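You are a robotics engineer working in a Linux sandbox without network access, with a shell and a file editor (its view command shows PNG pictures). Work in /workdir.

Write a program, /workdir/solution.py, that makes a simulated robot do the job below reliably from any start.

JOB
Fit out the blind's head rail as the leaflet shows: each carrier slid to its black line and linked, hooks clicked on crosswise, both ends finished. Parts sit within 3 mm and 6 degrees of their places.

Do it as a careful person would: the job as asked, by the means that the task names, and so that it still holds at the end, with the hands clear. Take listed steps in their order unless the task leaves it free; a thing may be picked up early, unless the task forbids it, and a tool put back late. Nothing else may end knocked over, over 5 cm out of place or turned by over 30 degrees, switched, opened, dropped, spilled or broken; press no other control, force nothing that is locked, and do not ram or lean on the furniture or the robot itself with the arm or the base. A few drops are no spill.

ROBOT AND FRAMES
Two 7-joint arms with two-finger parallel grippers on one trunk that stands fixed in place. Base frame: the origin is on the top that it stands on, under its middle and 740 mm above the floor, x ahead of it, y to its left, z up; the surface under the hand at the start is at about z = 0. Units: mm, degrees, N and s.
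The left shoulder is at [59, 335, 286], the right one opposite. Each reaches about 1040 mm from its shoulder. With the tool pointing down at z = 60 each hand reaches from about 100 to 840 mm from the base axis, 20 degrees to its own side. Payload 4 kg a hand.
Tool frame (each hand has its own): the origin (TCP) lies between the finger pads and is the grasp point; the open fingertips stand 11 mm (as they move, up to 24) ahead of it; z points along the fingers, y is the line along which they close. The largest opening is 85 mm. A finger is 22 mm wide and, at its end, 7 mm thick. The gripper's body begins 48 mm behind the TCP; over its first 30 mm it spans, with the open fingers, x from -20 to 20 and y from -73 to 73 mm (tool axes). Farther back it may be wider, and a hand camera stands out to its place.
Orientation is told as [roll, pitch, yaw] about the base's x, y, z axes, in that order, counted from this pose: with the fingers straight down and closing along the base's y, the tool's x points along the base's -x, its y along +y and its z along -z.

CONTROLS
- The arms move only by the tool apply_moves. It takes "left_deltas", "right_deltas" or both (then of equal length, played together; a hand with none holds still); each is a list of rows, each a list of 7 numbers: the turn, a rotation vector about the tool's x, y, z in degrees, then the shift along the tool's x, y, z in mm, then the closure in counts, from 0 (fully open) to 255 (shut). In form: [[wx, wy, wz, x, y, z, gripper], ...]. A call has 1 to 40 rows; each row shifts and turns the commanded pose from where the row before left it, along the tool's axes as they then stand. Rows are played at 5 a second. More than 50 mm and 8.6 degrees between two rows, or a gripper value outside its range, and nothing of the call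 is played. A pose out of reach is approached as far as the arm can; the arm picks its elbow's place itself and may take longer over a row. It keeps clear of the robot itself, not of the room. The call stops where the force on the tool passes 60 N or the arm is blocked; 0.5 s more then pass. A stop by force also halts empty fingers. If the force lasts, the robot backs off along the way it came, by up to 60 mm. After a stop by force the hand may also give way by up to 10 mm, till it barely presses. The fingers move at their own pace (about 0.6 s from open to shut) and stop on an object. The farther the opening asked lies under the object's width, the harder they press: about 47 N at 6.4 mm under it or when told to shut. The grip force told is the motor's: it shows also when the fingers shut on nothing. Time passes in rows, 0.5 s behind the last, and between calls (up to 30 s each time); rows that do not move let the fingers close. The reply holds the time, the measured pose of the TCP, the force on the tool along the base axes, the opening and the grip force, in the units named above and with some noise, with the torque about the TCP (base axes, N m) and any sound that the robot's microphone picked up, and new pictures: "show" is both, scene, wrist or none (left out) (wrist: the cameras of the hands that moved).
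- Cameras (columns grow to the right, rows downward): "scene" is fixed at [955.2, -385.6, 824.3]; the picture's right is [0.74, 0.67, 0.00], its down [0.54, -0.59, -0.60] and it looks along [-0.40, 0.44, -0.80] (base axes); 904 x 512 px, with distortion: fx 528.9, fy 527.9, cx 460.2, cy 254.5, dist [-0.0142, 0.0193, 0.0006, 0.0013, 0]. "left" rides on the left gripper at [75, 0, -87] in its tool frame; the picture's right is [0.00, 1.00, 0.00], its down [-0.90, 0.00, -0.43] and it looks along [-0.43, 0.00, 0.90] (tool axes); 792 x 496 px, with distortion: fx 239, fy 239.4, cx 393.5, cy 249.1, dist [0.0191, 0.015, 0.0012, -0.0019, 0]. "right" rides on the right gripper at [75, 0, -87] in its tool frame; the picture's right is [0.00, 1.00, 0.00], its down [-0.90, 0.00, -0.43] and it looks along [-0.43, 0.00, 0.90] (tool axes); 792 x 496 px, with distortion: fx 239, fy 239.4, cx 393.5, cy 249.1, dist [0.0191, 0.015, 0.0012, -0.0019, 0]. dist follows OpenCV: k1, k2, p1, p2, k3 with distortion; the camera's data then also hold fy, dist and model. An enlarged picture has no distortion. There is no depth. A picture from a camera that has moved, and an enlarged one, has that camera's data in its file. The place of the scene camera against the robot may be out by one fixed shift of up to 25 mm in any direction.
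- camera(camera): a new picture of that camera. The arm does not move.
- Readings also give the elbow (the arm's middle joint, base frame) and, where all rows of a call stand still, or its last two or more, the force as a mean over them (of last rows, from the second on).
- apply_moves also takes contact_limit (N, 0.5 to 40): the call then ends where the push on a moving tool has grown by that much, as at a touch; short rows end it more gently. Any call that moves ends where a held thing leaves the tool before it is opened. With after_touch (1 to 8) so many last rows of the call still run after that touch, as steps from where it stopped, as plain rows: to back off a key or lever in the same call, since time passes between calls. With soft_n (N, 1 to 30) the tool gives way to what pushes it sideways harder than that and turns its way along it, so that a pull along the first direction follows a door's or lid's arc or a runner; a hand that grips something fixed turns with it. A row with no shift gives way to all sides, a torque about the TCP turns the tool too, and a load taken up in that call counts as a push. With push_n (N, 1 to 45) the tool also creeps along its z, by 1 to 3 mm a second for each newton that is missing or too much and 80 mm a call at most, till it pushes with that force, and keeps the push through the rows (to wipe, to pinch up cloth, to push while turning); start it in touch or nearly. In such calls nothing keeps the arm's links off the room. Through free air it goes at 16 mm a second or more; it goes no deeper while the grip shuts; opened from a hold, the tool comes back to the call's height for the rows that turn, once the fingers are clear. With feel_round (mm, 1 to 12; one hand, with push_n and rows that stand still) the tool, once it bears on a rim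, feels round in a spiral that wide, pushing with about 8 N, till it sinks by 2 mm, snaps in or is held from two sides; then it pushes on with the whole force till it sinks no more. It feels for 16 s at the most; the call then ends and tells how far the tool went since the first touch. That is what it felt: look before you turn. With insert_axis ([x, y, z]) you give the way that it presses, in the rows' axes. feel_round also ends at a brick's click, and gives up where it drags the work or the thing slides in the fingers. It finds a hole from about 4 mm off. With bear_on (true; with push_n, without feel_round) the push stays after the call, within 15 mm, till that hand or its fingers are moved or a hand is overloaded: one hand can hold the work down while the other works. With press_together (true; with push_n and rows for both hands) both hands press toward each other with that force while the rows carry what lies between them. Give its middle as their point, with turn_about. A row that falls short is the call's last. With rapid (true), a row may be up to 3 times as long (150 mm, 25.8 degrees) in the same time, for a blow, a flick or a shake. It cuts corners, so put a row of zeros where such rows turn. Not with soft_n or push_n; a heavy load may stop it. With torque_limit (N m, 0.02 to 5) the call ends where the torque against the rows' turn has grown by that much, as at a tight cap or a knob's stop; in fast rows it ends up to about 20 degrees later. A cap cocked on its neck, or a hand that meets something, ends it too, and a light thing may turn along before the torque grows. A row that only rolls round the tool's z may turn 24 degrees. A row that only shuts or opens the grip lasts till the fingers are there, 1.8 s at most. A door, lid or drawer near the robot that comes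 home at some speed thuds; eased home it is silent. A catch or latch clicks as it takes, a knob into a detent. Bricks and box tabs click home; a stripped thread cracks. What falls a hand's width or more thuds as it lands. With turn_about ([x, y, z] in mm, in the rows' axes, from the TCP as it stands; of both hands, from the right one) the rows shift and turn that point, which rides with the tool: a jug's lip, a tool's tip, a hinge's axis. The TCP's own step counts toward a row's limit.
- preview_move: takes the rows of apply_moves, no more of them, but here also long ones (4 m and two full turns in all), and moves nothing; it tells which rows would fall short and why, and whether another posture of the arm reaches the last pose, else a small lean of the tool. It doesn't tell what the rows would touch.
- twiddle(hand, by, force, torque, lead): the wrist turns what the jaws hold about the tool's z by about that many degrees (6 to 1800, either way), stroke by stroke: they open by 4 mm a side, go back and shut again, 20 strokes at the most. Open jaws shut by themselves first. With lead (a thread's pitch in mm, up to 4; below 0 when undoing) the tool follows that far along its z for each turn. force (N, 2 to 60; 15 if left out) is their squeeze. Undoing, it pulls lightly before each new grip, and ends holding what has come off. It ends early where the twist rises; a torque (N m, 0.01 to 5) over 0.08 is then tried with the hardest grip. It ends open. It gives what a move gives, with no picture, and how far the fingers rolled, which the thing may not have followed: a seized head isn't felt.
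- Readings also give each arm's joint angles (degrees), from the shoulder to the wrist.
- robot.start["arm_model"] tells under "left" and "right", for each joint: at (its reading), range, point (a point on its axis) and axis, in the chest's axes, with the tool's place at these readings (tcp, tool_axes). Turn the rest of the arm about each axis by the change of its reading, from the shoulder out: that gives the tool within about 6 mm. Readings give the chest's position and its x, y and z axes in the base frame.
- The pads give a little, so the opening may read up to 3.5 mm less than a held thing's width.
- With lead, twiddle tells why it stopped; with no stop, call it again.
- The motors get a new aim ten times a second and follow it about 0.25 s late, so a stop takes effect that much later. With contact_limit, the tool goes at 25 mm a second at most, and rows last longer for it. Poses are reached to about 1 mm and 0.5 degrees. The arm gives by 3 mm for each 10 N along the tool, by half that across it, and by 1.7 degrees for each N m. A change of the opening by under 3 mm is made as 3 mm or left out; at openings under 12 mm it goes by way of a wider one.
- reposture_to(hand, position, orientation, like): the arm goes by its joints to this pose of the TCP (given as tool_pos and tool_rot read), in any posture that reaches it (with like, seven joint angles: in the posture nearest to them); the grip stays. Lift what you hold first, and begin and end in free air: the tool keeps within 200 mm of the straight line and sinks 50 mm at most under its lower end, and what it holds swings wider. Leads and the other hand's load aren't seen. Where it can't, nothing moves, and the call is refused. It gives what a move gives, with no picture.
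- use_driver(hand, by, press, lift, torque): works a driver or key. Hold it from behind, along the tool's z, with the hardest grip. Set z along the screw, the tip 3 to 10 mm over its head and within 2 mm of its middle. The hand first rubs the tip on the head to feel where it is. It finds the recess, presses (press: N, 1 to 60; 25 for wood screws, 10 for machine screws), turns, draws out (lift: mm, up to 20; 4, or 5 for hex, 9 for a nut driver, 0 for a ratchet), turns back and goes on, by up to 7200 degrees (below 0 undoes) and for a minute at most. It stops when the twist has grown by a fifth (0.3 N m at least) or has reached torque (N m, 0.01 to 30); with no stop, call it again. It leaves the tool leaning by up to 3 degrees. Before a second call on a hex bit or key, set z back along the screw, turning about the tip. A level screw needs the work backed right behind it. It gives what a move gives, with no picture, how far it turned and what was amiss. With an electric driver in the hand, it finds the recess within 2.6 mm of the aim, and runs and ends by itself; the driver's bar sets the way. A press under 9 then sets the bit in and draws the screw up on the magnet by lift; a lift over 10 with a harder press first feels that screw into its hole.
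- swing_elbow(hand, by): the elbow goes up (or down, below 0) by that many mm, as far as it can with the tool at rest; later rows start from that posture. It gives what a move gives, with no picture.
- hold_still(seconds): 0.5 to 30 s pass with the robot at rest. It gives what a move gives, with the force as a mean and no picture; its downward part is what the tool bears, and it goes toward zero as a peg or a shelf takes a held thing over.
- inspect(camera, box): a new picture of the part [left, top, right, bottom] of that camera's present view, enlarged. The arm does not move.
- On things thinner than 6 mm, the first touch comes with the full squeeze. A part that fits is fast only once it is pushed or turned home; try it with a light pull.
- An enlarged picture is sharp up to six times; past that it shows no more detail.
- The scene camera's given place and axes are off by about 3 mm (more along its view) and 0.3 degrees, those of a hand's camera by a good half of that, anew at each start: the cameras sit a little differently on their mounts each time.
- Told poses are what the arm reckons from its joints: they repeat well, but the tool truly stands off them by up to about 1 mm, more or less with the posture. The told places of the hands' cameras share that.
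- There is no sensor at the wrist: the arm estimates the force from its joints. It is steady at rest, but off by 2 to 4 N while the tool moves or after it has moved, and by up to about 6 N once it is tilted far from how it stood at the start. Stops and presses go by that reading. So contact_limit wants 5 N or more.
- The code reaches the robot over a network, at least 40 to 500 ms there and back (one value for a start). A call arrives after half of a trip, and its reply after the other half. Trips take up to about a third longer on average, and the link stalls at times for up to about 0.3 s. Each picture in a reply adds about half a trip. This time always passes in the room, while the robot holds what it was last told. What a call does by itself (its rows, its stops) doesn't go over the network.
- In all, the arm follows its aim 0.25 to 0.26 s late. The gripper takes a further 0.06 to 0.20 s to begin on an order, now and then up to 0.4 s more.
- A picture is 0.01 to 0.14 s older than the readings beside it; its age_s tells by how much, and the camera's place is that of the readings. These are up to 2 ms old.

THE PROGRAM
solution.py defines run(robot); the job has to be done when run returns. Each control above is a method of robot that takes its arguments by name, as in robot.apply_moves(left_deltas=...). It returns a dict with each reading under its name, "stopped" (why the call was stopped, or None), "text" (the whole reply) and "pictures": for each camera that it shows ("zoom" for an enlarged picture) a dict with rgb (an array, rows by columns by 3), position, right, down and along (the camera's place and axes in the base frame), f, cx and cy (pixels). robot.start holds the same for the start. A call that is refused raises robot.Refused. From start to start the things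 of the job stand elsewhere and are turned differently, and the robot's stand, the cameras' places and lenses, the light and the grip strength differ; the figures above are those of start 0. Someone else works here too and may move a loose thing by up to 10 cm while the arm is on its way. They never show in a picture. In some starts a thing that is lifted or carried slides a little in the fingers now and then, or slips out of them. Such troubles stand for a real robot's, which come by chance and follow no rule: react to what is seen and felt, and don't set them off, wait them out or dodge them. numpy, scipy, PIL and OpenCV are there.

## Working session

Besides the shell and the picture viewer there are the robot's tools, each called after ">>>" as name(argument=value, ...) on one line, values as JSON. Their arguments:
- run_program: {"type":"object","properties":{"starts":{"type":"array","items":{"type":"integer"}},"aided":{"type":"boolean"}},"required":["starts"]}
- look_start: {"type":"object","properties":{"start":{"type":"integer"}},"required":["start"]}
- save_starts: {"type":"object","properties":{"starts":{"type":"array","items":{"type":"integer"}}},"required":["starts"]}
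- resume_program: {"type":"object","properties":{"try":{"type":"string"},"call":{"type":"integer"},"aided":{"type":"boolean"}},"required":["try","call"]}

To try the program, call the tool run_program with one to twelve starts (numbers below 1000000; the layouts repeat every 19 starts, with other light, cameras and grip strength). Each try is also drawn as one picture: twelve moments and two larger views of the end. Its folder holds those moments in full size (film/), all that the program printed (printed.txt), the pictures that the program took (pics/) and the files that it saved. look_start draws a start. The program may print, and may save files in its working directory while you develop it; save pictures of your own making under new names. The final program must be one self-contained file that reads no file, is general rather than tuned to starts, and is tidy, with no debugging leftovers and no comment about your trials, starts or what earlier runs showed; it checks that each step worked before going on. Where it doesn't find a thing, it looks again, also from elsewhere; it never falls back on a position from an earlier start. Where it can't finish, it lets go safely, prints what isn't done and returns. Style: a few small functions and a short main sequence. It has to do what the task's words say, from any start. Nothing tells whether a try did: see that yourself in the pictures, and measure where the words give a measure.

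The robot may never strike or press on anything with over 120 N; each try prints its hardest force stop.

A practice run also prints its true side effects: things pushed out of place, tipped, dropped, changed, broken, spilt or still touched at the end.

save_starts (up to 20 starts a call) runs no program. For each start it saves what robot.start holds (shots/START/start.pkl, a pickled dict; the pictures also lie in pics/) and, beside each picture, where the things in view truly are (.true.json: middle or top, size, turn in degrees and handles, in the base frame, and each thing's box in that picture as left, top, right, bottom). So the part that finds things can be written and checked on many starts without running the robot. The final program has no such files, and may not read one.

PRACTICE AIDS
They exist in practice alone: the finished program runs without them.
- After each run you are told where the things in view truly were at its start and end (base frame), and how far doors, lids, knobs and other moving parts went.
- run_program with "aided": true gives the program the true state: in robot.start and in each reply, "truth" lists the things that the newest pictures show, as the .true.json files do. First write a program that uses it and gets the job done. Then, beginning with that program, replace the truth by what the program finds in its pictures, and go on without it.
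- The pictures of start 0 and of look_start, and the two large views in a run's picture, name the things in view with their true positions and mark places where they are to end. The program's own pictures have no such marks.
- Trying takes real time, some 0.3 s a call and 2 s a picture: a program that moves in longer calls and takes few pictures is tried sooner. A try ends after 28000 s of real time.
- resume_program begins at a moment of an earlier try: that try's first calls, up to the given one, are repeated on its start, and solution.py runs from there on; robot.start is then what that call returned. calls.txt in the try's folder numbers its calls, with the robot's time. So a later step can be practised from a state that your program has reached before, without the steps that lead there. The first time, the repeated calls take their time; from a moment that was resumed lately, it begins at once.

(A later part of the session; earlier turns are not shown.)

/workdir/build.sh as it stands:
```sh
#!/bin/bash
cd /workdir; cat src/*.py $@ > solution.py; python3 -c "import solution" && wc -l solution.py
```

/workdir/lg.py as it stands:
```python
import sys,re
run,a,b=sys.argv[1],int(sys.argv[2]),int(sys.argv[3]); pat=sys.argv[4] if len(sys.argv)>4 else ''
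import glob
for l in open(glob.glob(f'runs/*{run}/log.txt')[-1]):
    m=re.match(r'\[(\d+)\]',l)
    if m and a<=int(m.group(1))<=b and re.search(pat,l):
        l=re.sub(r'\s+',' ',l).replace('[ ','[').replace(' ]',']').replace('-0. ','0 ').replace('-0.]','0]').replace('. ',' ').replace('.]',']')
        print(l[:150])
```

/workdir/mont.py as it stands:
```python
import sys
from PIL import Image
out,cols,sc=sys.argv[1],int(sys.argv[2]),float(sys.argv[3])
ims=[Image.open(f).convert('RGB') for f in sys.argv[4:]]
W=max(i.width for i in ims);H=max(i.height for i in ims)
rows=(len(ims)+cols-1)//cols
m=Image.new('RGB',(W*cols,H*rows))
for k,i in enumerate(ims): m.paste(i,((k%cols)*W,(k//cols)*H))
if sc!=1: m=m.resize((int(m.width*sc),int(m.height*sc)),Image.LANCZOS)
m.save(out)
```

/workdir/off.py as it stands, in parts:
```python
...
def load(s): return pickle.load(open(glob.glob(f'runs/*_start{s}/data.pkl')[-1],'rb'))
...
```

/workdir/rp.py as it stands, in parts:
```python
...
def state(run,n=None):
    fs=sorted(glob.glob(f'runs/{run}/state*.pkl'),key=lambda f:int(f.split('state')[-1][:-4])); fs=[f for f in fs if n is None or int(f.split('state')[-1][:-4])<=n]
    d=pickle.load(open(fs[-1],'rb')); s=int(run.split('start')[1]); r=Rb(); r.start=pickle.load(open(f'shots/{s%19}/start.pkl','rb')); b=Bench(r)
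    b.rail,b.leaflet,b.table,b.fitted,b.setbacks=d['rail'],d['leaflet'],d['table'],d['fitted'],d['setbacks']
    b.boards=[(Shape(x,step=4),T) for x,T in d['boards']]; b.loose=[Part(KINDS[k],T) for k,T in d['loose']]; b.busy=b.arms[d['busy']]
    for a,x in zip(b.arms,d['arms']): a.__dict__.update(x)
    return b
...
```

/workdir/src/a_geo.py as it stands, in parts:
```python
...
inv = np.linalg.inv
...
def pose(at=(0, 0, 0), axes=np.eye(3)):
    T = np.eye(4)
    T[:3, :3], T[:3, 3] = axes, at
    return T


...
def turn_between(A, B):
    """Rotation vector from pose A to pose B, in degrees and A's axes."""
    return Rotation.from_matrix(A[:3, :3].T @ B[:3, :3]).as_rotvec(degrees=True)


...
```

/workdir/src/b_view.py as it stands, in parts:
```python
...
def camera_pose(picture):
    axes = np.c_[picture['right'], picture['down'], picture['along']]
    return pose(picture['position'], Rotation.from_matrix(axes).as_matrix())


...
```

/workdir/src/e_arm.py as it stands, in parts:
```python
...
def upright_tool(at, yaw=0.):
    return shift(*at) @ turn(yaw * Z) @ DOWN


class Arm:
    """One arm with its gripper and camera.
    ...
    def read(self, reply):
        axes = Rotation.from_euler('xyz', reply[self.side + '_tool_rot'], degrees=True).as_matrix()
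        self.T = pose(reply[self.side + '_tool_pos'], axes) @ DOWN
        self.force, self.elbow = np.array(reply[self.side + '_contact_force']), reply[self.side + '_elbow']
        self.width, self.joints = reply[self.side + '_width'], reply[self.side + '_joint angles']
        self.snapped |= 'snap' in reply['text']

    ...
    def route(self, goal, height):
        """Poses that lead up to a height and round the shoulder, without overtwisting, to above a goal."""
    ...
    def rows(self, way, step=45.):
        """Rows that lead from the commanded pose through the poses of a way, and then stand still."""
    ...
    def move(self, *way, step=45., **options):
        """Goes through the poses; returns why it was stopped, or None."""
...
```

View /tmp/a.png

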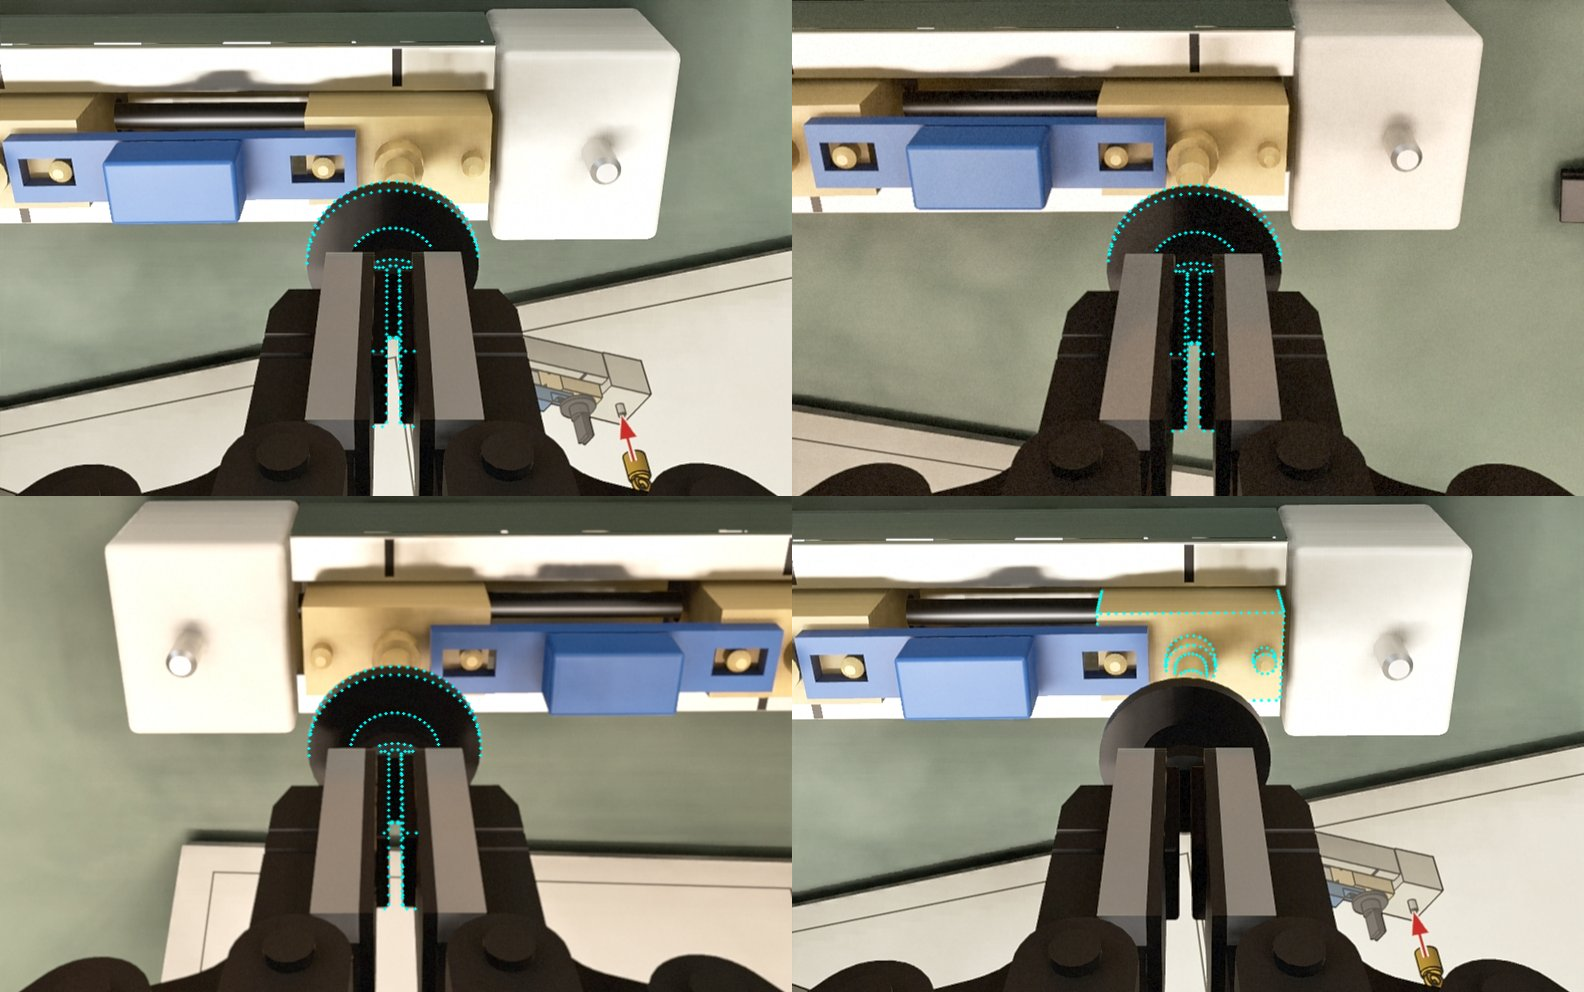

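```bash
cd /workdir; cat > tb.py <<'E'
from rp import *
import re
def table(run,lo,hi):
    b=state(run,hi)
    calls=[int(l.split()[0]) for l in open(f'runs/{run}/calls.txt') if 'inspect' in l]
    files=sorted(glob.glob(f'runs/{run}/pics/*_zoom.json'),key=lambda f:int(os.path.basename(f).split('_')[0]))
    told={}
    for l in open(f'runs/{run}/log.txt'):
        m=re.match(r'\[(\d+)\]\s+([lr]) \[([^\]]*)\] e \[([^\]]*)\]',l)
        if m: told[int(m.group(1))]=(m.group(2),np.array(m.group(3).split(),float),np.array(m.group(4).split(),float))
    for c,f in zip(calls,files):
        if lo<=c<=hi and c-1 in told:
            s,p,e=told[c-1]; arm=b.arms[s=='r']; T=camera_pose(json.load(open(f)))@inv(arm.mount)
            print(c,s,'pic-told base',T[:3,3]-p,'tool',T[:3,:3].T@(T[:3,3]-p),'e',e)
    for a in b.arms: print(a.side,'mount',a.mount[:3,3],'corr',a.correction[:3,3])
table('025_start116',380,455); table('025_start125',440,500); table('025_start115',550,575)
print(open('runs/025_start116/pics/000_right.json').read()[:600])
E
python3 tb.py; sed -n 436,438p runs/025_start116/calls.txt | cut -c1-300
```

```text
386 r pic-told base [-0.61  0.82 -0.06] tool [ 0.81 -0.63  0.06] e [ 0.4 -0.2  0.4]
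388 r pic-told base [0.11 1.31 0.05] tool [ 0.75 -1.08 -0.05] e [ 0.1  0.6 -0.4]
390 r pic-told base [0.18 1.16 0.03] tool [ 0.73 -0.91 -0.03] e [-0.2 -0.1 -0.2]
398 r pic-told base [-0.22  0.93  0.14] tool [ 0.92 -0.25 -0.14] e [-0.  -0.2  0.1]
405 r pic-told base [-0.09  0.68 -0.07] tool [ 0.68 -0.1   0.06] e [-0.8 -0.2  0.1]
407 r pic-told base [0.58 1.42 0.33] tool [ 0.57 -1.43 -0.32] e [-1.  -0.1 -0.7]
409 r pic-told base [0.25 1.44 0.15] tool [ 0.24 -1.44 -0.15] e [-0.1 -0.5 -0.4]
417 r pic-told base [-0.67  0.58  0.12] tool [ 0.56 -0.69 -0.11] e [-0.5 -0.6  0.5]
424 r pic-told base [-0.51  0.55  0.35] tool [ 0.53 -0.53 -0.34] e [-0.1  0.5 -0.1]
426 r pic-told base [ 0.18  1.45 -0.05] tool [ 0.18 -1.45  0.05] e [-0.4  0.4  1.7]
428 r pic-told base [0.52 1.36 0.27] tool [ 0.52 -1.36 -0.28] e [ 0.5 -0.3  0.4]
436 r pic-told base [0.16 1.22 0.49] tool [ 0.13 -1.23 -0.48] e [ 0.4 -0.1 -0. ]
441 r pic-told base [0.33 1.05 0.28] tool [ 0.3  -1.05 -0.28] e [0.  0.5 0.1]
446 r pic-told base [0.48 1.39 0.1 ] tool [ 0.45 -1.4  -0.1 ] e [-0.3  0.5  0.2]
451 r pic-told base [ 0.39  1.18 -0.25] tool [ 0.35 -1.2   0.25] e [0.5 0.2 0.4]
left mount [ 74.6   -0.55 -88.5 ] corr [1.12 0.5  0.71]
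right mount [ 74.95   0.6  -87.13] corr [-1.18  0.41  1.65]
444 r pic-told base [-0.23 -0.96 -0.37] tool [-0.96 -0.24  0.37] e [ 0.1 -0.5  0.1]
446 r pic-told base [-1.44 -0.06 -0.13] tool [-1.44  0.06  0.13] e [-0.  -1.   0.6]
448 r pic-told base [-1.02 -0.42 -0.16] tool [-1.02  0.42  0.16] e [-0.6 -0.5 -0.2]
456 r pic-told base [-0.24 -0.93 -0.13] tool [-0.93 -0.24  0.13] e [-0.1 -0.3  0.1]
463 r pic-told base [ 0.05 -1.   -0.39] tool [-1.    0.05  0.39] e [0.3 0.7 0.2]
465 r pic-told base [-1.03 -1.37 -0.64] tool [-1.58  0.67  0.64] e [ 0.5  0.6 -0.2]
467 r pic-told base [-0.59 -1.26 -0.13] tool [-1.14  0.79  0.13] e [-0.2  0.4 -0.6]
470 l pic-told base [ 1.29  1.25 -0.15] tool [ 0.5  -1.72  0.15] e [-0.1 -0.5 -0.7]
472 l pic-told base [ 1.07  1.45 -0.14] tool [ 0.21 -1.79  0.15] e [-0.   0.3 -0.5]
485 r pic-told base [-1.2  -1.16  0.02] tool [-1.63  0.4  -0.02] e [-0.   1.4  0.6]
487 r pic-told base [-0.8  -1.57 -0.26] tool [-1.48  0.96  0.26] e [0.1 0.5 0.7]
495 r pic-told base [-1.25 -0.56 -0.04] tool [-1.25  0.56  0.04] e [0.8 0.4 0.1]
left mount [ 74.7   0.9 -88.5] corr [-2.49 -1.08  4.3 ]
right mount [ 75.9   -0.45 -87.5 ] corr [-0.17  1.37  0.03]
552 l pic-told base [ 0.57 -1.09  0.12] tool [ 1.03  0.66 -0.12] e [ 0.2 -0.9 -0.6]
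554 l pic-told base [ 0.55 -1.11  0.13] tool [ 1.03  0.69 -0.13] e [-0.5 -0.5  0.3]
562 l pic-told base [ 1.11 -1.18  0.03] tool [ 1.11  1.18 -0.02] e [ 0.  -0.2  0.2]
567 l pic-told base [ 0.78 -1.2   0.07] tool [ 0.78  1.2  -0.06] e [-0.1  0.8  0.1]
572 l pic-told base [ 0.96 -0.99 -0.02] tool [0.96 0.99 0.02] e [ 0.1 -0.2 -0.2]
left mount [ 74.95  -0.45 -88.13] corr [2.25 2.12 3.52]
right mount [ 75.25   0.59 -87.37] corr [ 1.83  1.36 -1.78]
{"position": [445.4, -295.4, 363.3], "right": [-0.0002, 1.0, 0.0007], "down": [0.902, -0.0001, 0.4316], "along": [0.4316, 0.0008, -0.902], "f": 239.0, "cx": 393.5, "cy": 249.1, "fy": 239.4, "dist": [0.0191, 0.015, 0.0012, -0.0019, 0], "model": "radial", "age_s": 0.029}
436 760.9 s inspect
437 763.5 s apply_moves
438 764.9 s apply_moves
```

```bash
cd /workdir; cat > /tmp/probe.py <<'E'

def run(robot):
    np.set_printoptions(precision=2, suppress=True, linewidth=200)
    N = pose([75, 0, -87], np.c_[[0, 1, 0], [-.9023, 0, -.4311], [-.4311, 0, .9023]])
    def show(tag, T, p):
        M = inv(T) @ camera_pose(p)
        print(tag, M[:3, 3], turn_between(N, M))
    arm = Arm(robot, 'right')
    show('start', arm.T, arm.lens)
    print({k: v for k, v in arm.lens.items() if k != 'rgb'}, robot.start['right_tool_pos'], robot.start['right_tool_rot'])
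    r = robot.inspect(camera='right', box=[300, 200, 500, 325]); print(list(r), r['text'][:200]); show('zoom0', arm.T, r['pictures']['zoom'])
    r = robot.apply_moves(right_deltas=arm.rows([]), show='wrist'); arm.read(r); show('still', arm.T, r['pictures']['right'])
    for at, yaw in (([590, -220, 335], 180), ([430, -100, 150], 150), ([430, -300, 150], 230), ([600, 0, 150], 180)):
        goal = upright_tool(at, yaw)
        arm.move(*arm.route(goal, 335), goal)
        r = robot.inspect(camera='right', box=[300, 200, 500, 325]); show('zoom', arm.T, r['pictures']['zoom'])
        r = robot.apply_moves(right_deltas=arm.rows([]), show='wrist'); arm.read(r); show(' still', arm.T, r['pictures']['right'])
        r = robot.hold_still(seconds=1); arm.read(r)
        r = robot.inspect(camera='right', box=[300, 200, 500, 325]); show(' zoom', arm.T, r['pictures']['zoom'])
E
./build.sh /tmp/probe.py
```

```text
1375 solution.py
```

>>> run_program(starts=[116])

```text
start 116: the program ran to its end; ended at 31 s after 22 calls; force stops 0; side effects: none; picture: runs/026_start116/film.png
truly, at the start (base frame, mm): blind head rail middle [437.0, 0.0, 22.0], turned 88.0 degrees; slat carrier middle [660.0, 105.0, 33.0], turned -135.0 degrees; slat carrier middle [572.0, 186.0, 33.0], turned 178.0 degrees; slat carrier middle [469.0, 309.0, 28.0], turned 24.0 degrees; slat carrier middle [612.0, 335.0, 33.0], turned -157.0 degrees; slat carrier middle [598.0, 93.0, 33.0], turned 79.0 degrees; red end stop middle [632.0, 229.0, 26.0], turned -155.0 degrees; grey end plug middle [678.0, 361.0, 16.0], turned 177.0 degrees; blue spacer link middle [579.0, -295.0, 15.0], turned 92.0 degrees; blue spacer link middle [615.0, -190.0, 15.0], turned 180.0 degrees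; blue spacer link middle [516.0, -284.0, 15.0], turned -119.0 degrees; blue spacer link middle [647.0, -136.0, 15.0], turned -76.0 degrees; black slat hook middle [441.0, -302.0, 8.0], turned -144.0 degrees; black slat hook middle [528.0, -216.0, 25.0], turned 90.0 degrees; black slat hook middle [591.0, -144.0, 16.0], turned -82.0 degrees; black slat hook middle [524.0, -112.0, 16.0], turned -5.0 degrees
truly, at the end (base frame, mm): blind head rail middle [437.0, 0.0, 22.0], turned 88.0 degrees; slat carrier middle [660.0, 105.0, 33.0], turned -135.0 degrees; slat carrier middle [572.0, 186.0, 33.0], turned 178.0 degrees; slat carrier middle [469.0, 309.0, 28.0], turned 24.0 degrees; slat carrier middle [612.0, 335.0, 33.0], turned -157.0 degrees; slat carrier middle [598.0, 93.0, 33.0], turned 79.0 degrees; red end stop middle [632.0, 229.0, 26.0], turned -155.0 degrees; grey end plug middle [678.0, 361.0, 16.0], turned 177.0 degrees; blue spacer link middle [579.0, -295.0, 15.0], turned 92.0 degrees; blue spacer link middle [615.0, -190.0, 15.0], turned 180.0 degrees; blue spacer link middle [516.0, -284.0, 15.0], turned -119.0 degrees; blue spacer link middle [647.0, -136.0, 15.0], turned -76.0 degrees; black slat hook middle [441.0, -302.0, 8.0], turned -144.0 degrees; black slat hook middle [528.0, -216.0, 25.0], turned 90.0 degrees; black slat hook middle [591.0, -144.0, 16.0], turned -82.0 degrees; black slat hook middle [524.0, -112.0, 16.0], turned -5.0 degrees
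start [ 74.95   0.6  -87.13] [0.07 0.04 0.01]
{'position': array([ 445.4, -295.4,  363.3]), 'right': array([-0.,  1.,  0.]), 'down': array([ 0.9 , -0.  ,  0.43]), 'along': array([ 0.43,  0.  , -0.9 ]), 'f': 239.0, 'cx': 393.5, 'cy': 249.1, 'fy': 239.4, 'dist': array([ 0.02,  0.01,  0.  , -0.  ,  0.  ]), 'model': 'radial', 'age_s': 0.029} [520.5, -296.0, 276.3] [0.0, -0.1, 0.0]
['stopped', 'text', '3.97 times; it has an f, cx and cy of its own', 'pictures'] 3.97 times; it has an f, cx and cy of its own
zoom0 [ 74.95   0.5  -87.13] [ 0.08  0.02 -0.01]
still [ 74.95   0.6  -87.23] [0.07 0.04 0.01]
zoom [ 75.35  -0.45 -87.27] [-0.02 -0.07 -0.09]
 still [ 75.35  -0.42 -87.27] [-0.02 -0.08 -0.04]
 zoom [ 75.35  -0.42 -87.27] [-0.02 -0.08 -0.04]
zoom [ 74.9   -0.37 -87.24] [-0.02 -0.08 -0.03]
 still [ 74.9   -0.52 -87.14] [ 0.   -0.03 -0.  ]
 zoom [ 74.9   -0.52 -87.14] [-0.01 -0.02  0.  ]
zoom [ 75.59   0.01 -87.57] [ 0.13  0.02 -0.06]
 still [ 75.68   0.09 -87.44] [ 0.07 -0.04 -0.07]
 zoom [ 75.68   0.09 -87.54] [ 0.06 -0.05 -0.08]
zoom [ 75.5   -0.65 -87.3 ] [ 0.06 -0.05 -0.08]
 still [ 75.55  -0.6  -87.07] [-0.01  0.01 -0.05]
 zoom [ 75.4  -0.6 -87.2] [ 0.08  0.02 -0.05]
```

```bash
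cd /workdir; python3 lg.py 025_start119 674 697 | grep -v fingers| cut -c1-170; python3 lg.py 025_start119 718 724 | cut -c1-170;  echo; python3 lg.py 025_start126 490 504 | cut -c1-150;  python3 lg.py 025_start126 526 558 'plan|seen|short|reach|STOP|UNW'; python3 lg.py 025_start126 579 587
```

```text
[674] CHECK_SEAT 12 
[674] lines 0.7 
[674] fit rail 0.86 [-0.2 0.1 0 0 0 0] 
[674] fit hook 0.68 [1.8 0.3 0 0.2 0 0.4] in rail [138.1 0.3 43.5] 
[674] PUT_ON 13 
[674] plan hook [492.5 -29.2 7.1] left cost 9.9 w 27 tilt 14 -> [245.6 -260 13.7] 4 crowd 0.0 0.5s 
[675] l [438.8 -61.6 112.4] e [-0.3 0.2 0.3] 0.3 F [1 0.3 -1.7] w 16.0 p [563 56 -16] 
[677] l [493.9 33.6 112.1] e [-0.2 0.1 0] 0.2 F [0.9 -1.8 -3.5] w 16.0 p [543 54 -5] 
[678] seen hook 0.67 [492.7 -29.1 7.9] was [492.5 -29.2 7.1] tilt 109 low -0.7 
[678] plan hook [492.7 -29.1 7.9] left cost 9.7 w 27 tilt 5 -> [245.6 -260 13.7] 4 crowd 0.0 0.4s 
[680] l [503.6 -27.2 112.1] e [-0.2 -0.4 0.1] 0.4 F [1.8 -0.5 -2.6] w 36.0 p [561 51 -34] 
[681] l [503.6 -26.6 61.8] e [-0.2 0.2 -0.2] 0.3 F [2 -0.5 -0.5] w 36.0 p [550 44 -34] 
[682] l [505.1 -28.7 32.2] e [-0.5 0.1 0] 0.3 F [-0.1 -1.7 -1] w 36.0 p [549 41 -34] 
[684] l [242.3 -260 144.1] e [-0.5 0 0.1] 0.3 F [0.9 0.8 -0.3] w 26.9 p [637 69 -76] 
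[685] l [242.7 -259.6 55] e [-0.1 0.4 0.4] 0.4 F [1 -1.7 -2.2] w 26.9 p [621 58 -77] 
[686] l [243 -259.6 32.6] e [0.2 0.4 0.4] 0.4 F [0 -0.8 -1.9] w 26.9 p [619 56 -77] 
[688] l [241.1 -259.5 62.7] e [0.4 0.4 0.4] 0.3 F [0.2 -0.9 -2.6] w 36.5 p [622 59 -78] 
[688] plan hook [230 -260 8.3] left cost 5.8 w 12 tilt 64 -> [450 -20 0] 45 crowd 0.0 0.4s 
[689] l [262.2 -206.5 114] e [-0.4 0 0.7] 0.3 F [-0.5 -0.8 -1.4] w 36.5 p [593 60 -10] 
[691] l [167.4 -261.6 113.1] e [0 -0.1 -0.2] 0.3 F [0 -1.8 -1.2] w 36.5 p [621 65 -20] 
[692] seen hook 0.64 [230.2 -259.3 8.5] was [230 -260 8.3] tilt 109 low 0.0 
[692] plan hook [230.2 -259.3 8.5] left cost 5.7 w 12 tilt 64 -> [450 -20 0] 45 crowd 0.0 0.4s 
[694] l [172.2 -262.1 112.6] e [-9.4 0.3 0.6] 64.0 F [0.2 -1.1 -1.4] w 21.6 p [617 64 -57] left hand out of reach, approached as far as the arm can: r
[695] l [172.4 -261.7 176.3] e [0.2 0.4 -158.7] 0.1 F [0.9 -1.6 -2.5] w 21.6 p [633 72 -55] left hand out of reach, approached as far as the arm can: 
[696] UNWIND 
[697] l [264.6 -231.7 140.9] e [83 30.7 28.9] 22.6 F [4.9 -0.6 -2.9] w 21.6 p [586 66 -117] left hand out of reach, approached as far as the arm can: 
[697] TROUBLE put_on the left arm fell short 
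[697] MAKE_SAFE 
[697] SURVEY 
[718] UNWIND 
[718] stock [373.7 -322.5] [('ey', 525, 78, 15), ('ho', 440, -187, 5), ('ho', 409, -223, 7), ('ho', 227, -260, 4)] 
[718] PUT_ON 13 
[718] plan hook [227.6 -260.7 4.7] left cost 11.1 w 27 tilt 44 -> [283.5 -467.8 13.7] 49 crowd 0.0 1.1s 
[719] r [312.3 -630.8 231] e [2.3 -0.8 1] 0.3 F [0.1 1 0.2] w 85.1 p [463 61 0] 
[720] l [259.3 -207.3 113] e [-1 -0.1 1] 0.3 F [-0.9 0.4 -3.1] w 85.1 p [594 61 -10] 
[721] l [260 -207.7 110.9] e [-0.3 -0.5 1.2] 0.4 F [0.5 -0.1 -2.3] w 85.1 p [593 60 -9] 
[723] l [170.5 -260.1 112.8] e [5.5 2.1 0.8] 0.1 F [1 -1.2 -2.2] w 85.1 p [621 65 -20] left hand out of reach, approached as far as the arm can: row 5
[724] l [171 -259.9 112.9] e [6 2.3 3.2] 0.0 F [1.1 -1.1 -2.2] w 85.1 p [620 65 -20] left hand out of reach, approached as far as the arm can: row 1 (
[724] TROUBLE put_on the left hand met something 
[724] MAKE_SAFE 
[724] SURVEY 

[490] CHECK_SEAT 10 
[490] lines 0.64 
[490] fit rail 0.85 [0.1 0.5 0 0 0 0] 
[490] fit link 0.87 [0.7 -0.4 0 -0.3 -0.5 -0.3] in rail [339 -0.4 39.1] 
[490] PUT_ON 11 
[490] plan hook [545.1 -313.1 12.2] right cost 9.3 w 27 tilt 18 -> [550 -215.6 21.7] 19 crowd 0.1 1.9s 
[491] r [515.1 -259 115.7] e [0 -0.9 -1.5] 0.1 F [-0.5 1.4 -1] w 21.6 p [477 47 8] 
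[493] r [514.2 -368.2 116.4] e [-0.9 -0.1 -0.8] 0.2 F [-0.3 2.1 -0.1] w 21.6 p [473 47 -5] 
[494] seen hook 0.69 [544.1 -313 15.6] was [545.1 -313.1 12.2] tilt 109 low 6.8 
[494] neighbour hook 0.78 [554.8 -366.6 11.5] was [555.3 -367.8 5.3] tilt 124 low -0.4 
[494] plan hook [554.8 -366.6 11.5] right cost 9.0 w 27 tilt 11 -> [283.5 -467.8 13.7] 26 crowd 0.0 0.6s 
[495] r [524.7 -421.4 116.2] e [-0.1 0.2 -0.3] 0.2 F [0.7 2.1 0.2] w 21.6 p [491 49 -12] 
[497] r [524.9 -311.1 116.7] e [0.1 0.5 0.2] 0.3 F [-0.4 0 -0.4] w 21.6 p [480 47 2] 
[498] seen hook 0.78 [554.6 -366.7 12.3] was [554.8 -366.6 11.5] tilt 123 low -0.5 
[498] neighbour hook 0.71 [544.3 -313.3 17] was [544.1 -313 15.6] tilt 110 low 8.2 
[498] plan hook [544.3 -313.3 17] right cost 9.1 w 27 tilt 5 -> [550 -215.6 21.7] 4 crowd 0.0 0.7s 
[499] fingers 36.0 35.6 [-0.4 -0.1 -0.3] 
[500] r [533.4 -311.4 111.6] e [-0.3 0.4 -0.4] 0.3 F [-0.5 0.1 -0.2] w 35.6 p [511 54 2] 
[501] r [534.1 -311.7 66.9] e [0.4 0.1 -0.4] 0.3 F [0.8 1.2 0] w 35.6 p [502 48 3] 
[502] r [531.6 -313.4 37.4] e [0.2 -0.2 0] 0.3 F [0.3 0.9 0.1] w 35.6 p [495 44 3] 
[503] fingers 0 26.8 [0.5 1 0.3] 
[504] TROUBLE put_on the right hand lost its part 
[504] MAKE_SAFE 
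[504] SURVEY 
[526] UNWIND 
[526] plan hook [441.8 -61.7 5.8] right cost 10.9 w 27 tilt 19 -> [522.2 133.5 21.7] 19 crowd 0.4 3.6s 
[532] seen hook 0.58 [439.8 -62.3 8.3] was [441.8 -61.7 5.8] tilt 108 low -1.1 
[532] plan hook [555.6 -367.7 7.5] right cost 11.0 w 27 tilt 28 -> [283.5 -467.8 13.7] 41 crowd 0.9 4.6s 
[536] seen hook 0.77 [554.9 -366.6 11.8] was [555.6 -367.7 7.5] tilt 124 low -0.3 
[536] plan hook [554.9 -366.6 11.8] right cost 9.5 w 27 tilt 12 -> [283.5 -467.8 13.7] 26 crowd 0.0 0.7s 
[546] plan hook [270 -460 8.3] left cost 6.3 w 12 tilt 64 -> [530 120 8] 45 crowd 0.0 0.6s 
[553] seen hook 0.7 [270.7 -460.8 7.9] was [270 -460 8.3] tilt 109 low -0.9 
[553] plan hook [270.7 -460.8 7.9] left cost 5.8 w 12 tilt 65 -> [530 120 8] 45 crowd 0.0 0.3s 
[555] l [218.9 -407.7 112.1] e [-8.9 29.1 0.1] 54.6 F [-1.5 0.7 -0.5] w 21.6 p [691 62 -24] J[64 74 -68 41 74 77 -44] left hand out of reach, approach
[556] l [219.2 -407.7 112.2] e [6.3 -35.8 -204.3] 1.3 F [-1.5 0.7 -0.6] w 21.6 p [690 62 -24] J[64 74 -68 41 74 77 -44] left hand out of reach, approa
[557] UNWIND 
[558] l [321.5 -379.5 137.4] e [93.7 57.3 25.4] 31.0 F [-2.8 1.8 -0.4] w 21.6 p [625 45 -104] left hand out of reach, approached as far as the arm can
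[558] TROUBLE put_on the left arm fell short 
[579] UNWIND 
[579] stock [362.7 -226.6] [('ey', 605, 228, 14), ('ho', 434, -139, 5), ('ho', 437, -349, 5), ('ho', 441, -61, 6), ('ho', 274, -454, 17), ('ho', 531, 
[579] PUT_ON 11 
[579] plan hook [274.3 -454.2 17.9] left cost 5.6 w 13.5 tilt 64 -> [530 120 8] 45 crowd 0.0 0.3s 
[580] r [310.8 -630.8 229.8] e [0.8 -0.8 -0.2] 0.4 F [0.5 2.5 0.2] w 84.7 p [465 61 -1] 
[581] l [289.4 -371.1 109.9] e [-0.5 0 -2.1] 0.2 F [-1.1 0.6 1.2] w 85.1 p [650 49 -17] 
[582] l [290.5 -370.8 106.2] e [0.6 0.3 -0.1] 0.3 F [-1.2 0.3 0.9] w 85.1 p [650 48 -17] 
[584] l [220.2 -412.1 110.9] e [25.5 14 -1.1] 0.6 F [-0.7 1.3 2] w 85.1 p [675 54 -24] left hand out of reach, approached as far as the arm can: row 5
[585] l [220.1 -411.8 111.6] e [3.4 -21.7 -212] 1.6 F [0.3 1.6 2] w 85.1 p [675 54 -24] left hand out of reach, approached as far as the arm can: row 
[586] UNWIND 
[587] l [228.6 -408.1 119.1] e [33.9 18 7.1] 3.9 F [-0.5 -0.3 0.2] w 85.1 p [682 58 -27] left hand out of reach, approached as far as the arm can: row
[587] TROUBLE put_on the left arm fell short 
[587] MAKE_SAFE 
[587] SURVEY 
```

```bash
cd /workdir; ls runs/025_start119/film | head -20; python3 mont.py /tmp/a.png 2 .9 runs/025_start119/pics/000_scene.png $(ls runs/025_start119/film/* | sed -n '6p;11p;13p')
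```

```text
00_0s.png
01_67s.png
02_107s.png
03_181s.png
04_260s.png
05_398s.png
06_552s.png
07_799s.png
08_938s.png
09_1157s.png
10_1354s.png
11_1628s.png
```

View /tmp/a.png

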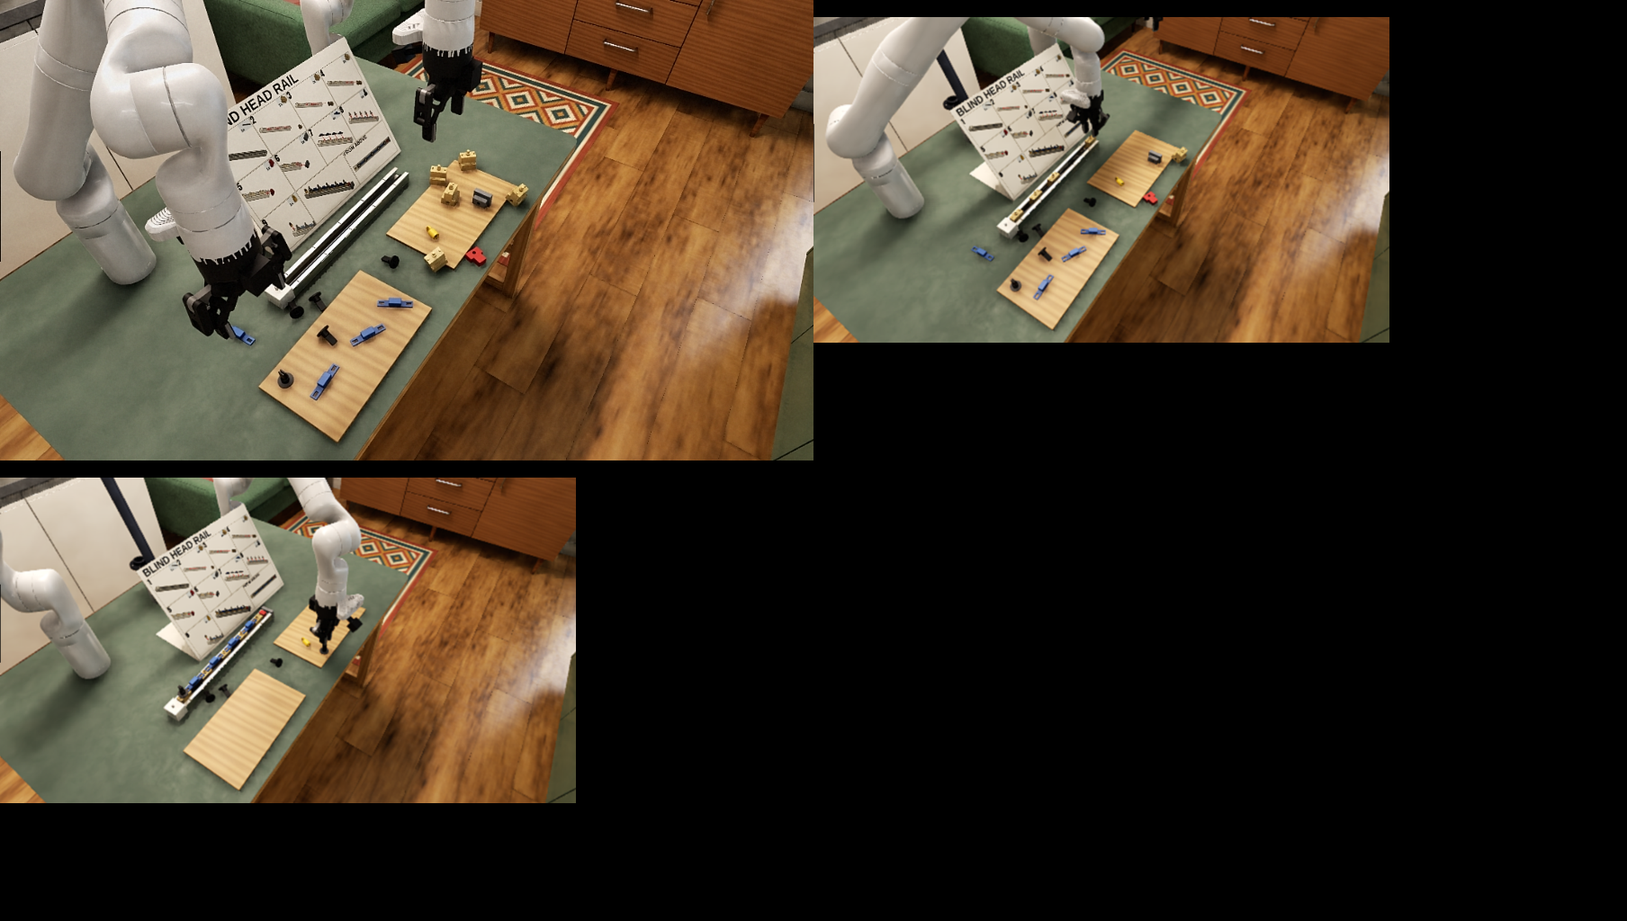

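```bash
cd /workdir; python3 lg.py 025_start114 573 594 | grep -v 'fingers' | tail -22| cut -c1-150; python3 lg.py 025_start114 638 646 | cut -c1-170;  echo; python3 lg.py 025_start114 815 831 | tail -14| cut -c1-150; echo; python3 lg.py 025_start114 74 83 | cut -c1-150
```

```text
[574] r [508.9 66 116.1] e [0.1 -0.9 0.1] 0.1 F [-0.1 -1.1 -1.6] w 16.1 p [620 65 12] 
[576] r [563.6 -29.2 115.4] e [-0.2 -0.9 -0.6] 0.2 F [-0.7 -0.3 -0.5] w 16.1 p [608 63 1] 
[577] seen hook 0.58 [562.6 33.5 8.5] was [562.3 34.3 11] tilt 109 low 0.2 
[577] neighbour hook 0.65 [557 6.2 8.7] was [557.2 7.5 8.5] tilt 105 low -0.7 
[577] plan hook [562.6 33.5 8.5] right cost 8.4 w 27 tilt 11 -> [597.8 -153.5 21.7] 11 crowd 0.0 0.4s 
[579] r [557.7 55.9 111.5] e [0.2 0.1 -0.5] 0.4 F [-2 -1.1 0.6] w 36.0 p [677 80 -59] 
[580] r [557.2 56 57.9] e [-0.3 0.2 -0.1] 0.3 F [-0.9 -0.4 1.3] w 36.0 p [668 74 -58] 
[581] r [558.5 49.7 28.3] e [-0.2 -0.5 -0.3] 0.2 F [0.4 -1.4 2.1] w 36.0 p [661 69 -57] 
[583] r [598.1 -155.4 143.7] e [-0.4 -0.6 -0.3] 0.2 F [0.7 0 1] w 26.9 p [605 68 68] 
[584] r [598.4 -154.7 57.9] e [-0.1 0.1 -0.5] 0.1 F [0.1 -0.9 -0.5] w 26.9 p [589 58 66] 
[585] r [598.3 -155 36.2] e [-0.2 -0.2 0.2] 0.1 F [0.5 -0.5 -0.2] w 26.9 p [586 55 65] 
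[587] r [600.9 -159.1 65.5] e [-0.4 0.7 0] 0.1 F [-0.2 -0.7 0] w 36.5 p [591 59 66] 
[587] plan hook [590 -140 16.3] right cost 5.4 w 12 tilt 64 -> [570 -420 0] 45 crowd 0.0 0.5s 
[588] r [591.2 -201.9 120.8] e [-0.3 0.7 -0.5] 0.2 F [-0.6 -0.8 0.7] w 36.5 p [568 58 -16] 
[590] r [536 -106.7 120.9] e [-0.5 0.7 -0.4] 0.1 F [-1.2 -2.5 1.3] w 36.5 p [549 55 -4] 
[591] seen hook 0.64 [590.4 -138.6 15.8] was [590 -140 16.3] tilt 109 low 6.5 
[591] plan hook [590.4 -138.6 15.8] right cost 6.4 w 12 tilt 65 -> [570 -420 0] 45 crowd 1.2 0.6s 
[593] r [573.9 -92.2 112.4] e [0 0.1 0.4] 0.3 F [-1.2 -2.1 1] w 21.6 p [657 97 123] 
[594] r [574.9 -89.2 47.1] e [1 3.1 4.9] 1.0 F [-2.9 -2.6 1.1] w 21.6 p [665 94 126] 
[594] TROUBLE put_on the right hand met something 
[594] MAKE_SAFE 
[594] SURVEY 
[638] UNWIND 
[638] stock [325.8 176.4] [('ey', 622, 362, 18), ('ho', 556, 6, 8), ('ho', 475, -238, 8), ('ho', 590, -137, 15)] 
[638] PUT_ON 13 
[638] plan hook [556.8 6.7 8.2] right cost 5.9 w 12 tilt 58 -> [450 -60 0] 45 crowd 0.0 0.4s 
[639] r [558 -54.9 112.9] e [-0.3 1.1 -0.3] 0.4 F [-0.5 -2 -0.5] w 85.2 p [589 60 -1] 
[641] r [502.9 39.2 113.4] e [-0.4 -0.1 0.2] 0.4 F [-1.1 -0.5 0.2] w 85.2 p [598 61 10] 
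[642] seen hook 0.68 [556.7 6.1 8.4] was [556.8 6.7 8.2] tilt 105 low -1.1 
[642] plan hook [556.7 6.1 8.4] right cost 6.5 w 13.5 tilt 60 -> [450 -60 0] 45 crowd 0.7 0.5s 
[643] fingers 22.5 22.8 [-1.2 -0.5 0.3] 
[644] r [524.5 37.4 111.6] e [-0.1 0.1 -0.4] 0.4 F [-1.3 -1.9 0.1] w 22.8 p [621 83 129] 
[645] r [530.3 51.9 77.5] e [5.7 14.6 40.1] 3.3 F [0.1 -1.4 -0.4] w 22.8 p [628 80 132] STOP the arm was blocked (forearm on something ou 
[646] r [533 51.2 75.2] e [8.4 13.9 37.8] 3.4 F [0 -2.8 1.8] w 22.8 p [629 80 132] STOP the arm was blocked (forearm on something ou 
[646] TROUBLE put_on the right hand met something 
[646] MAKE_SAFE 
[646] SURVEY 

[821] l [590 221.5 128.8] e [-1.5 -1.1 -0.7] 0.3 F [-0.7 0.7 -0.6] w 85.2 p [565 58 18] 
[823] l [536.6 127.3 130] e [0.1 -0.1 0.5] 0.2 F [0.4 0.7 -1.3] w 85.2 p [544 56 6] 
[824] seen hook 0.68 [589 158.6 24.2] was [590 160 24.5] tilt 1 low 7.5 
[824] plan hook [589 158.6 24.2] left cost 0.8 w 6.2 tilt 1 -> FINAL 0 crowd 0.0 0.3s 
[825] fingers 15.2 14.9 [0.4 0.6 -1.3] 
[826] l [589.5 158.9 111.6] e [0.1 0.7 -0.4] 0.0 F [-0.9 -0.2 0.6] w 14.9 p [579 59 6] 
[827] l [589.2 158 76.3] e [-0.2 -0.2 -0.4] 0.1 F [-0.7 -0.8 0.9] w 14.9 p [571 54 6] 
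[828] l [589.4 158.1 46.8] e [0.2 -0.3 0.1] 0.1 F [0.6 0.3 0.2] w 14.9 p [567 50 6] 
[829] fingers 0 0.0 [0.6 0.3 0.2] 
[830] fingers 15.2 14.9 [0.7 0.3 0.2] 
[831] l [589.2 157.9 76.9] e [-0.2 -0.3 0.2] 0.1 F [-0.1 0.7 -0.9] w 14.9 p [571 54 6] 
[831] TROUBLE put_on the hook did not come between the fingers 
[831] MAKE_SAFE 
[831] SURVEY 

[74] l [565.7 305.3 140.9] e [0.2 -0.2 0.6] 0.3 F [-0.2 1.6 -0.8] w 85.2 p [534 56 -4] 
[76] l [565.2 195.4 140.2] e [-0.3 -0.1 -0.1] 0.3 F [0.1 0.6 -0.9] w 85.2 p [551 58 -16] 
[77] seen carrier 0.71 [592.8 250.7 32.2] was [595.5 250.5 35.3] tilt 0 low 7.7 
[77] plan carrier [592.8 250.7 32.2] left cost 0.8 w 19 tilt 0 -> FINAL 0 crowd 0.0 0.1s 
[78] fingers 28.0 28.1 [0.1 0.4 -0.7] 
[79] l [593.7 251.7 111.7] e [0.8 1.2 -0.3] 0.3 F [0.2 -0.8 -0.1] w 28.1 p [560 56 -10] 
[80] l [592.5 250.7 87.7] e [-0.4 0.2 0.1] 0.2 F [0.2 0.5 1.4] w 28.1 p [554 53 -10] 
[81] l [593.2 250.6 57.7] e [0.3 0 0.1] 0.2 F [1 0.7 1.3] w 28.1 p [549 49 -10] 
[82] fingers 0 18.7 [0.6 0.1 1.2] 
[83] TROUBLE put_in the left hand lost its part 
[83] MAKE_SAFE 
[83] SURVEY 
```

```bash
cd /workdir; python3 lg.py 025_start115 311 321 | tail -14 | cut -c1-150; python3 lg.py 025_start115 342 351 | cut -c1-150;  python3 lg.py 025_start115 373 383 | cut -c1-150; echo; python3 lg.py 025_start116 231 242 | cut -c1-170
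```

```text
[311] l [570.6 31 64.9] e [0.4 -0.1 0.7] 0.2 F [0.2 -0.1 -0.2] w 50.8 p [602 57 59] 
[311] plan end plug [570 40 15.7] left cost 3.1 w 41.4 tilt 0 -> FINAL 0 crowd 0.0 0.2s 
[312] l [516.4 7.3 120.3] e [-0.1 -0.1 -0.4] 0.0 F [0.3 -0.2 -0.2] w 50.8 p [580 59 -6] 
[314] l [572.4 102.9 120.8] e [0.9 0.3 0.1] 0.1 F [-0.6 -0.4 1.8] w 50.8 p [581 60 6] 
[315] seen end plug 0.56 [572.1 39.4 15.8] was [570 40 15.7] tilt 1 low -0.3 
[315] plan end plug [572.1 39.4 15.8] left cost 3.1 w 41.4 tilt 1 -> FINAL 0 crowd 0.0 0.2s 
[316] fingers 50.4 50.8 [-0.6 -0.6 1.6] 
[317] l [572.1 29.6 111.9] e [0.5 -0.4 -0.1] 0.3 F [0.3 0.9 1.7] w 50.8 p [612 63 -122] 
[318] l [571.5 29.9 63.8] e [-0.1 -0.1 -0.8] 0.4 F [0.3 -0.2 2.7] w 50.8 p [600 56 -122] 
[319] l [572.3 30.2 34.7] e [0.4 -0.1 0.1] 0.2 F [0 -0.9 1.9] w 50.8 p [598 53 -122] 
[320] fingers 0 42.1 [-0.3 -0.9 2.1] 
[321] TROUBLE put_in the left hand lost its part 
[321] MAKE_SAFE 
[321] SURVEY 
[342] UNWIND 
[342] stock [423 -186] [('li', 672, -196, 16), ('li', 578, -247, 0), ('li', 617, -300, 4), ('li', 591, -96, 20), ('ey', 615, 394, 14), ('pl', 577, 130
[342] PUT_IN 6 
[342] plan end plug [577 130.5 21.1] right cost 28.4 w 23.7 tilt 48 -> [590 264 28.7] 60 crowd 17.3 2.8s 
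[343] r [577.7 68.4 125.4] e [-0.8 0.5 -0.7] 0.1 F [0 -0.3 -0.6] w 85.1 p [676 76 8] 
[345] r [522.5 163.5 126] e [-1 0.4 -0.1] 0.1 F [0.9 -1.1 0.7] w 85.1 p [698 81 17] 
[346] seen end plug 0.54 [574.3 131.2 19.1] was [577 130.5 21.1] tilt 138 low 6.2 
[346] plan end plug [574.3 131.2 19.1] right cost 39.5 w 23.7 tilt 49 -> [590 264 28.7] 60 crowd 28.3 1.9s 
[347] fingers 32.7 32.9 [0.6 -1 0.5] 
[348] r [569.8 92.1 111.9] e [0.5 -0.2 -0.1] 0.3 F [-0.2 0.4 -0.1] w 32.9 p [555 51 -4] 
[349] r [569.2 92.4 56.9] e [-0.1 0.1 0.2] 0.4 F [0.2 -0.2 -0.4] w 32.9 p [555 49 -11] 
[350] r [569.5 111.9 41.2] e [0.9 -3.1 4.1] 0.4 F [0.4 0.2 -0.3] w 32.9 p [563 47 -11] STOP the force on the tool changed by as much as 
[351] r [569.4 111.9 40.8] e [0.8 -3.1 3.7] 0.3 F [-0.5 -5.8 6.4] w 32.9 p [563 47 -11] 
[351] TROUBLE put_in the right hand met something 
[351] MAKE_SAFE 
[351] SURVEY 
[373] UNWIND 
[373] stock [422.9 -186.1] [('li', 672, -196, 15), ('li', 618, -298, 6), ('li', 578, -247, -1), ('li', 588, -106, 17), ('ey', 613, 396, 11), ('pl', 57
[373] PUT_IN 6 
[373] plan end plug [577.3 136.4 19] right cost 36.3 w 23.7 tilt 48 -> [590 164 28.7] 60 crowd 25.2 1.9s 
[374] r [577.9 73.8 124.4] e [-0.9 0 0.4] 0.2 F [-1.1 0 -0.2] w 85.1 p [679 76 8] 
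[376] r [522.6 168.8 123.9] e [-1.2 -0.2 -0.1] 0.2 F [-1.2 -1.6 -0.4] w 85.1 p [702 82 17] 
[377] seen end plug 0.57 [573.6 135.9 19.1] was [577.3 136.4 19] tilt 138 low 6.3 
[377] plan end plug [573.6 135.9 19.1] right cost 39.4 w 23.7 tilt 51 -> [590 164 28.7] 60 crowd 28.5 1.9s 
[378] fingers 32.7 32.4 [-1.4 -1.6 -0.6] 
[379] r [534.8 121.9 112] e [-0.7 -1 0] 0.3 F [0.7 -1.4 -0.9] w 32.4 p [479 37 16] 
[380] r [535.2 122.4 55.5] e [-0.3 -0.5 -0.1] 0.2 F [0.9 -1.8 0.1] w 32.4 p [481 38 27] 
[381] r [558.7 125.1 38.8] e [0.2 -1.9 2] 0.3 F [-2.8 -2.7 4.6] w 32.9 p [497 37 26] 
[382] fingers 0 23.9 [0.8 -1 1.8] 
[383] TROUBLE put_in the right hand lost its part 
[383] MAKE_SAFE 
[383] SURVEY 

[231] fingers 28.0 27.9 [-0.9 -0.7 -1.3] 
[232] l [632.8 228.7 112.4] e [0.2 0.7 0.4] 0.2 F [0.3 -0.4 -0.9] w 27.9 p [598 61 -36] 
[233] l [632.5 228.5 86.9] e [-0.1 0.5 0] 0.3 F [-0.3 -1.5 0] w 27.9 p [592 58 -36] 
[234] l [632.6 227.5 56.6] e [0 -0.5 -0.3] 0.3 F [-0.6 0.1 -0.7] w 27.9 p [587 54 -36] 
[235] fingers 0 18.7 [-0.5 0.1 -0.7] 
[236] l [443.8 239 143.2] e [-0.3 0.9 -0.8] 0.1 F [-1.4 -0.1 -2.7] w 18.7 p [429 46 77] 
[237] l [443.8 238.4 74.8] e [-0.3 0.3 0] 0.1 F [1.2 0.4 -0.5] w 18.7 p [407 34 77] 
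[238] lines 0.75 
[238] fit rail 0.77 [-1.6 1.1 0 0 0 0.1] 
[238] STAND_UP 
[239] l [442.7 237.6 58.4] e [0.3 1 8.6] 0.1 F [0.3 0.3 -1.9] w 18.7 p [402 31 77] STOP the force on the tool passed its limit at 66 
[240] TROUBLE put_in the left hand lost its part 
[240] MAKE_SAFE 
[240] SURVEY 
[241] l [442.9 237.3 106.4] e [-147.5 -36.8 -228.6] 91.4 F [-0.2 -0.8 -1.5] w 0.0 p [415 39 77] STOP the held thing left the tool; the commanded 
[241] TROUBLE survey the left arm was stopped in row 2 (left hand): the held thing left the tool; the commanded pose is now the measured one 
[241] MAKE_SAFE 
[241] SURVEY 
[242] l [582.8 195.1 335.7] e [0 -0.7 0.7] 0.1 F [0.4 -1 -0.2] w 0.0 p [649 91 -15] 
```

```bash
cd /workdir; grep -a '^\[342\] stock' runs/025_start115/log.txt; python3 lg.py 025_start115 405 440 'plan|seen|neigh'; python3 mont.py /tmp/a.png 2 1 runs/025_start115/v*_346_look.jpg runs/025_start116/v*_238_rail.jpg; ls runs/025_start116/v*_2[45]*
```

```text
[342] stock [ 423. -186.] [('li', 672, -196, 16), ('li', 578, -247, 0), ('li', 617, -300, 4), ('li', 591, -96, 20), ('ey', 615, 394, 14), ('pl', 577, 130, 21), ('ho', 480, -203, 12), ('ho', 396, -236, 7), ('ho', 497, -2, 6), ('ho', 531, -164, 10), ('ho', 494, -109, 15)]
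[405] plan end plug [566.4 133.6 23.3] left cost 4.5 w 41.4 tilt 13 -> FINAL 0 crowd 0.0 0.2s 
[410] seen end plug 0.73 [565.5 133.3 22.9] was [566.4 133.6 23.3] tilt 16 low 7.7 
[410] plan end plug [565.5 133.3 22.9] left cost 3.7 w 41.4 tilt 16 -> FINAL 0 crowd 0.0 0.2s ls: cannot access 'runs/025_start116/v*_2[45]*': No such file or directory
```

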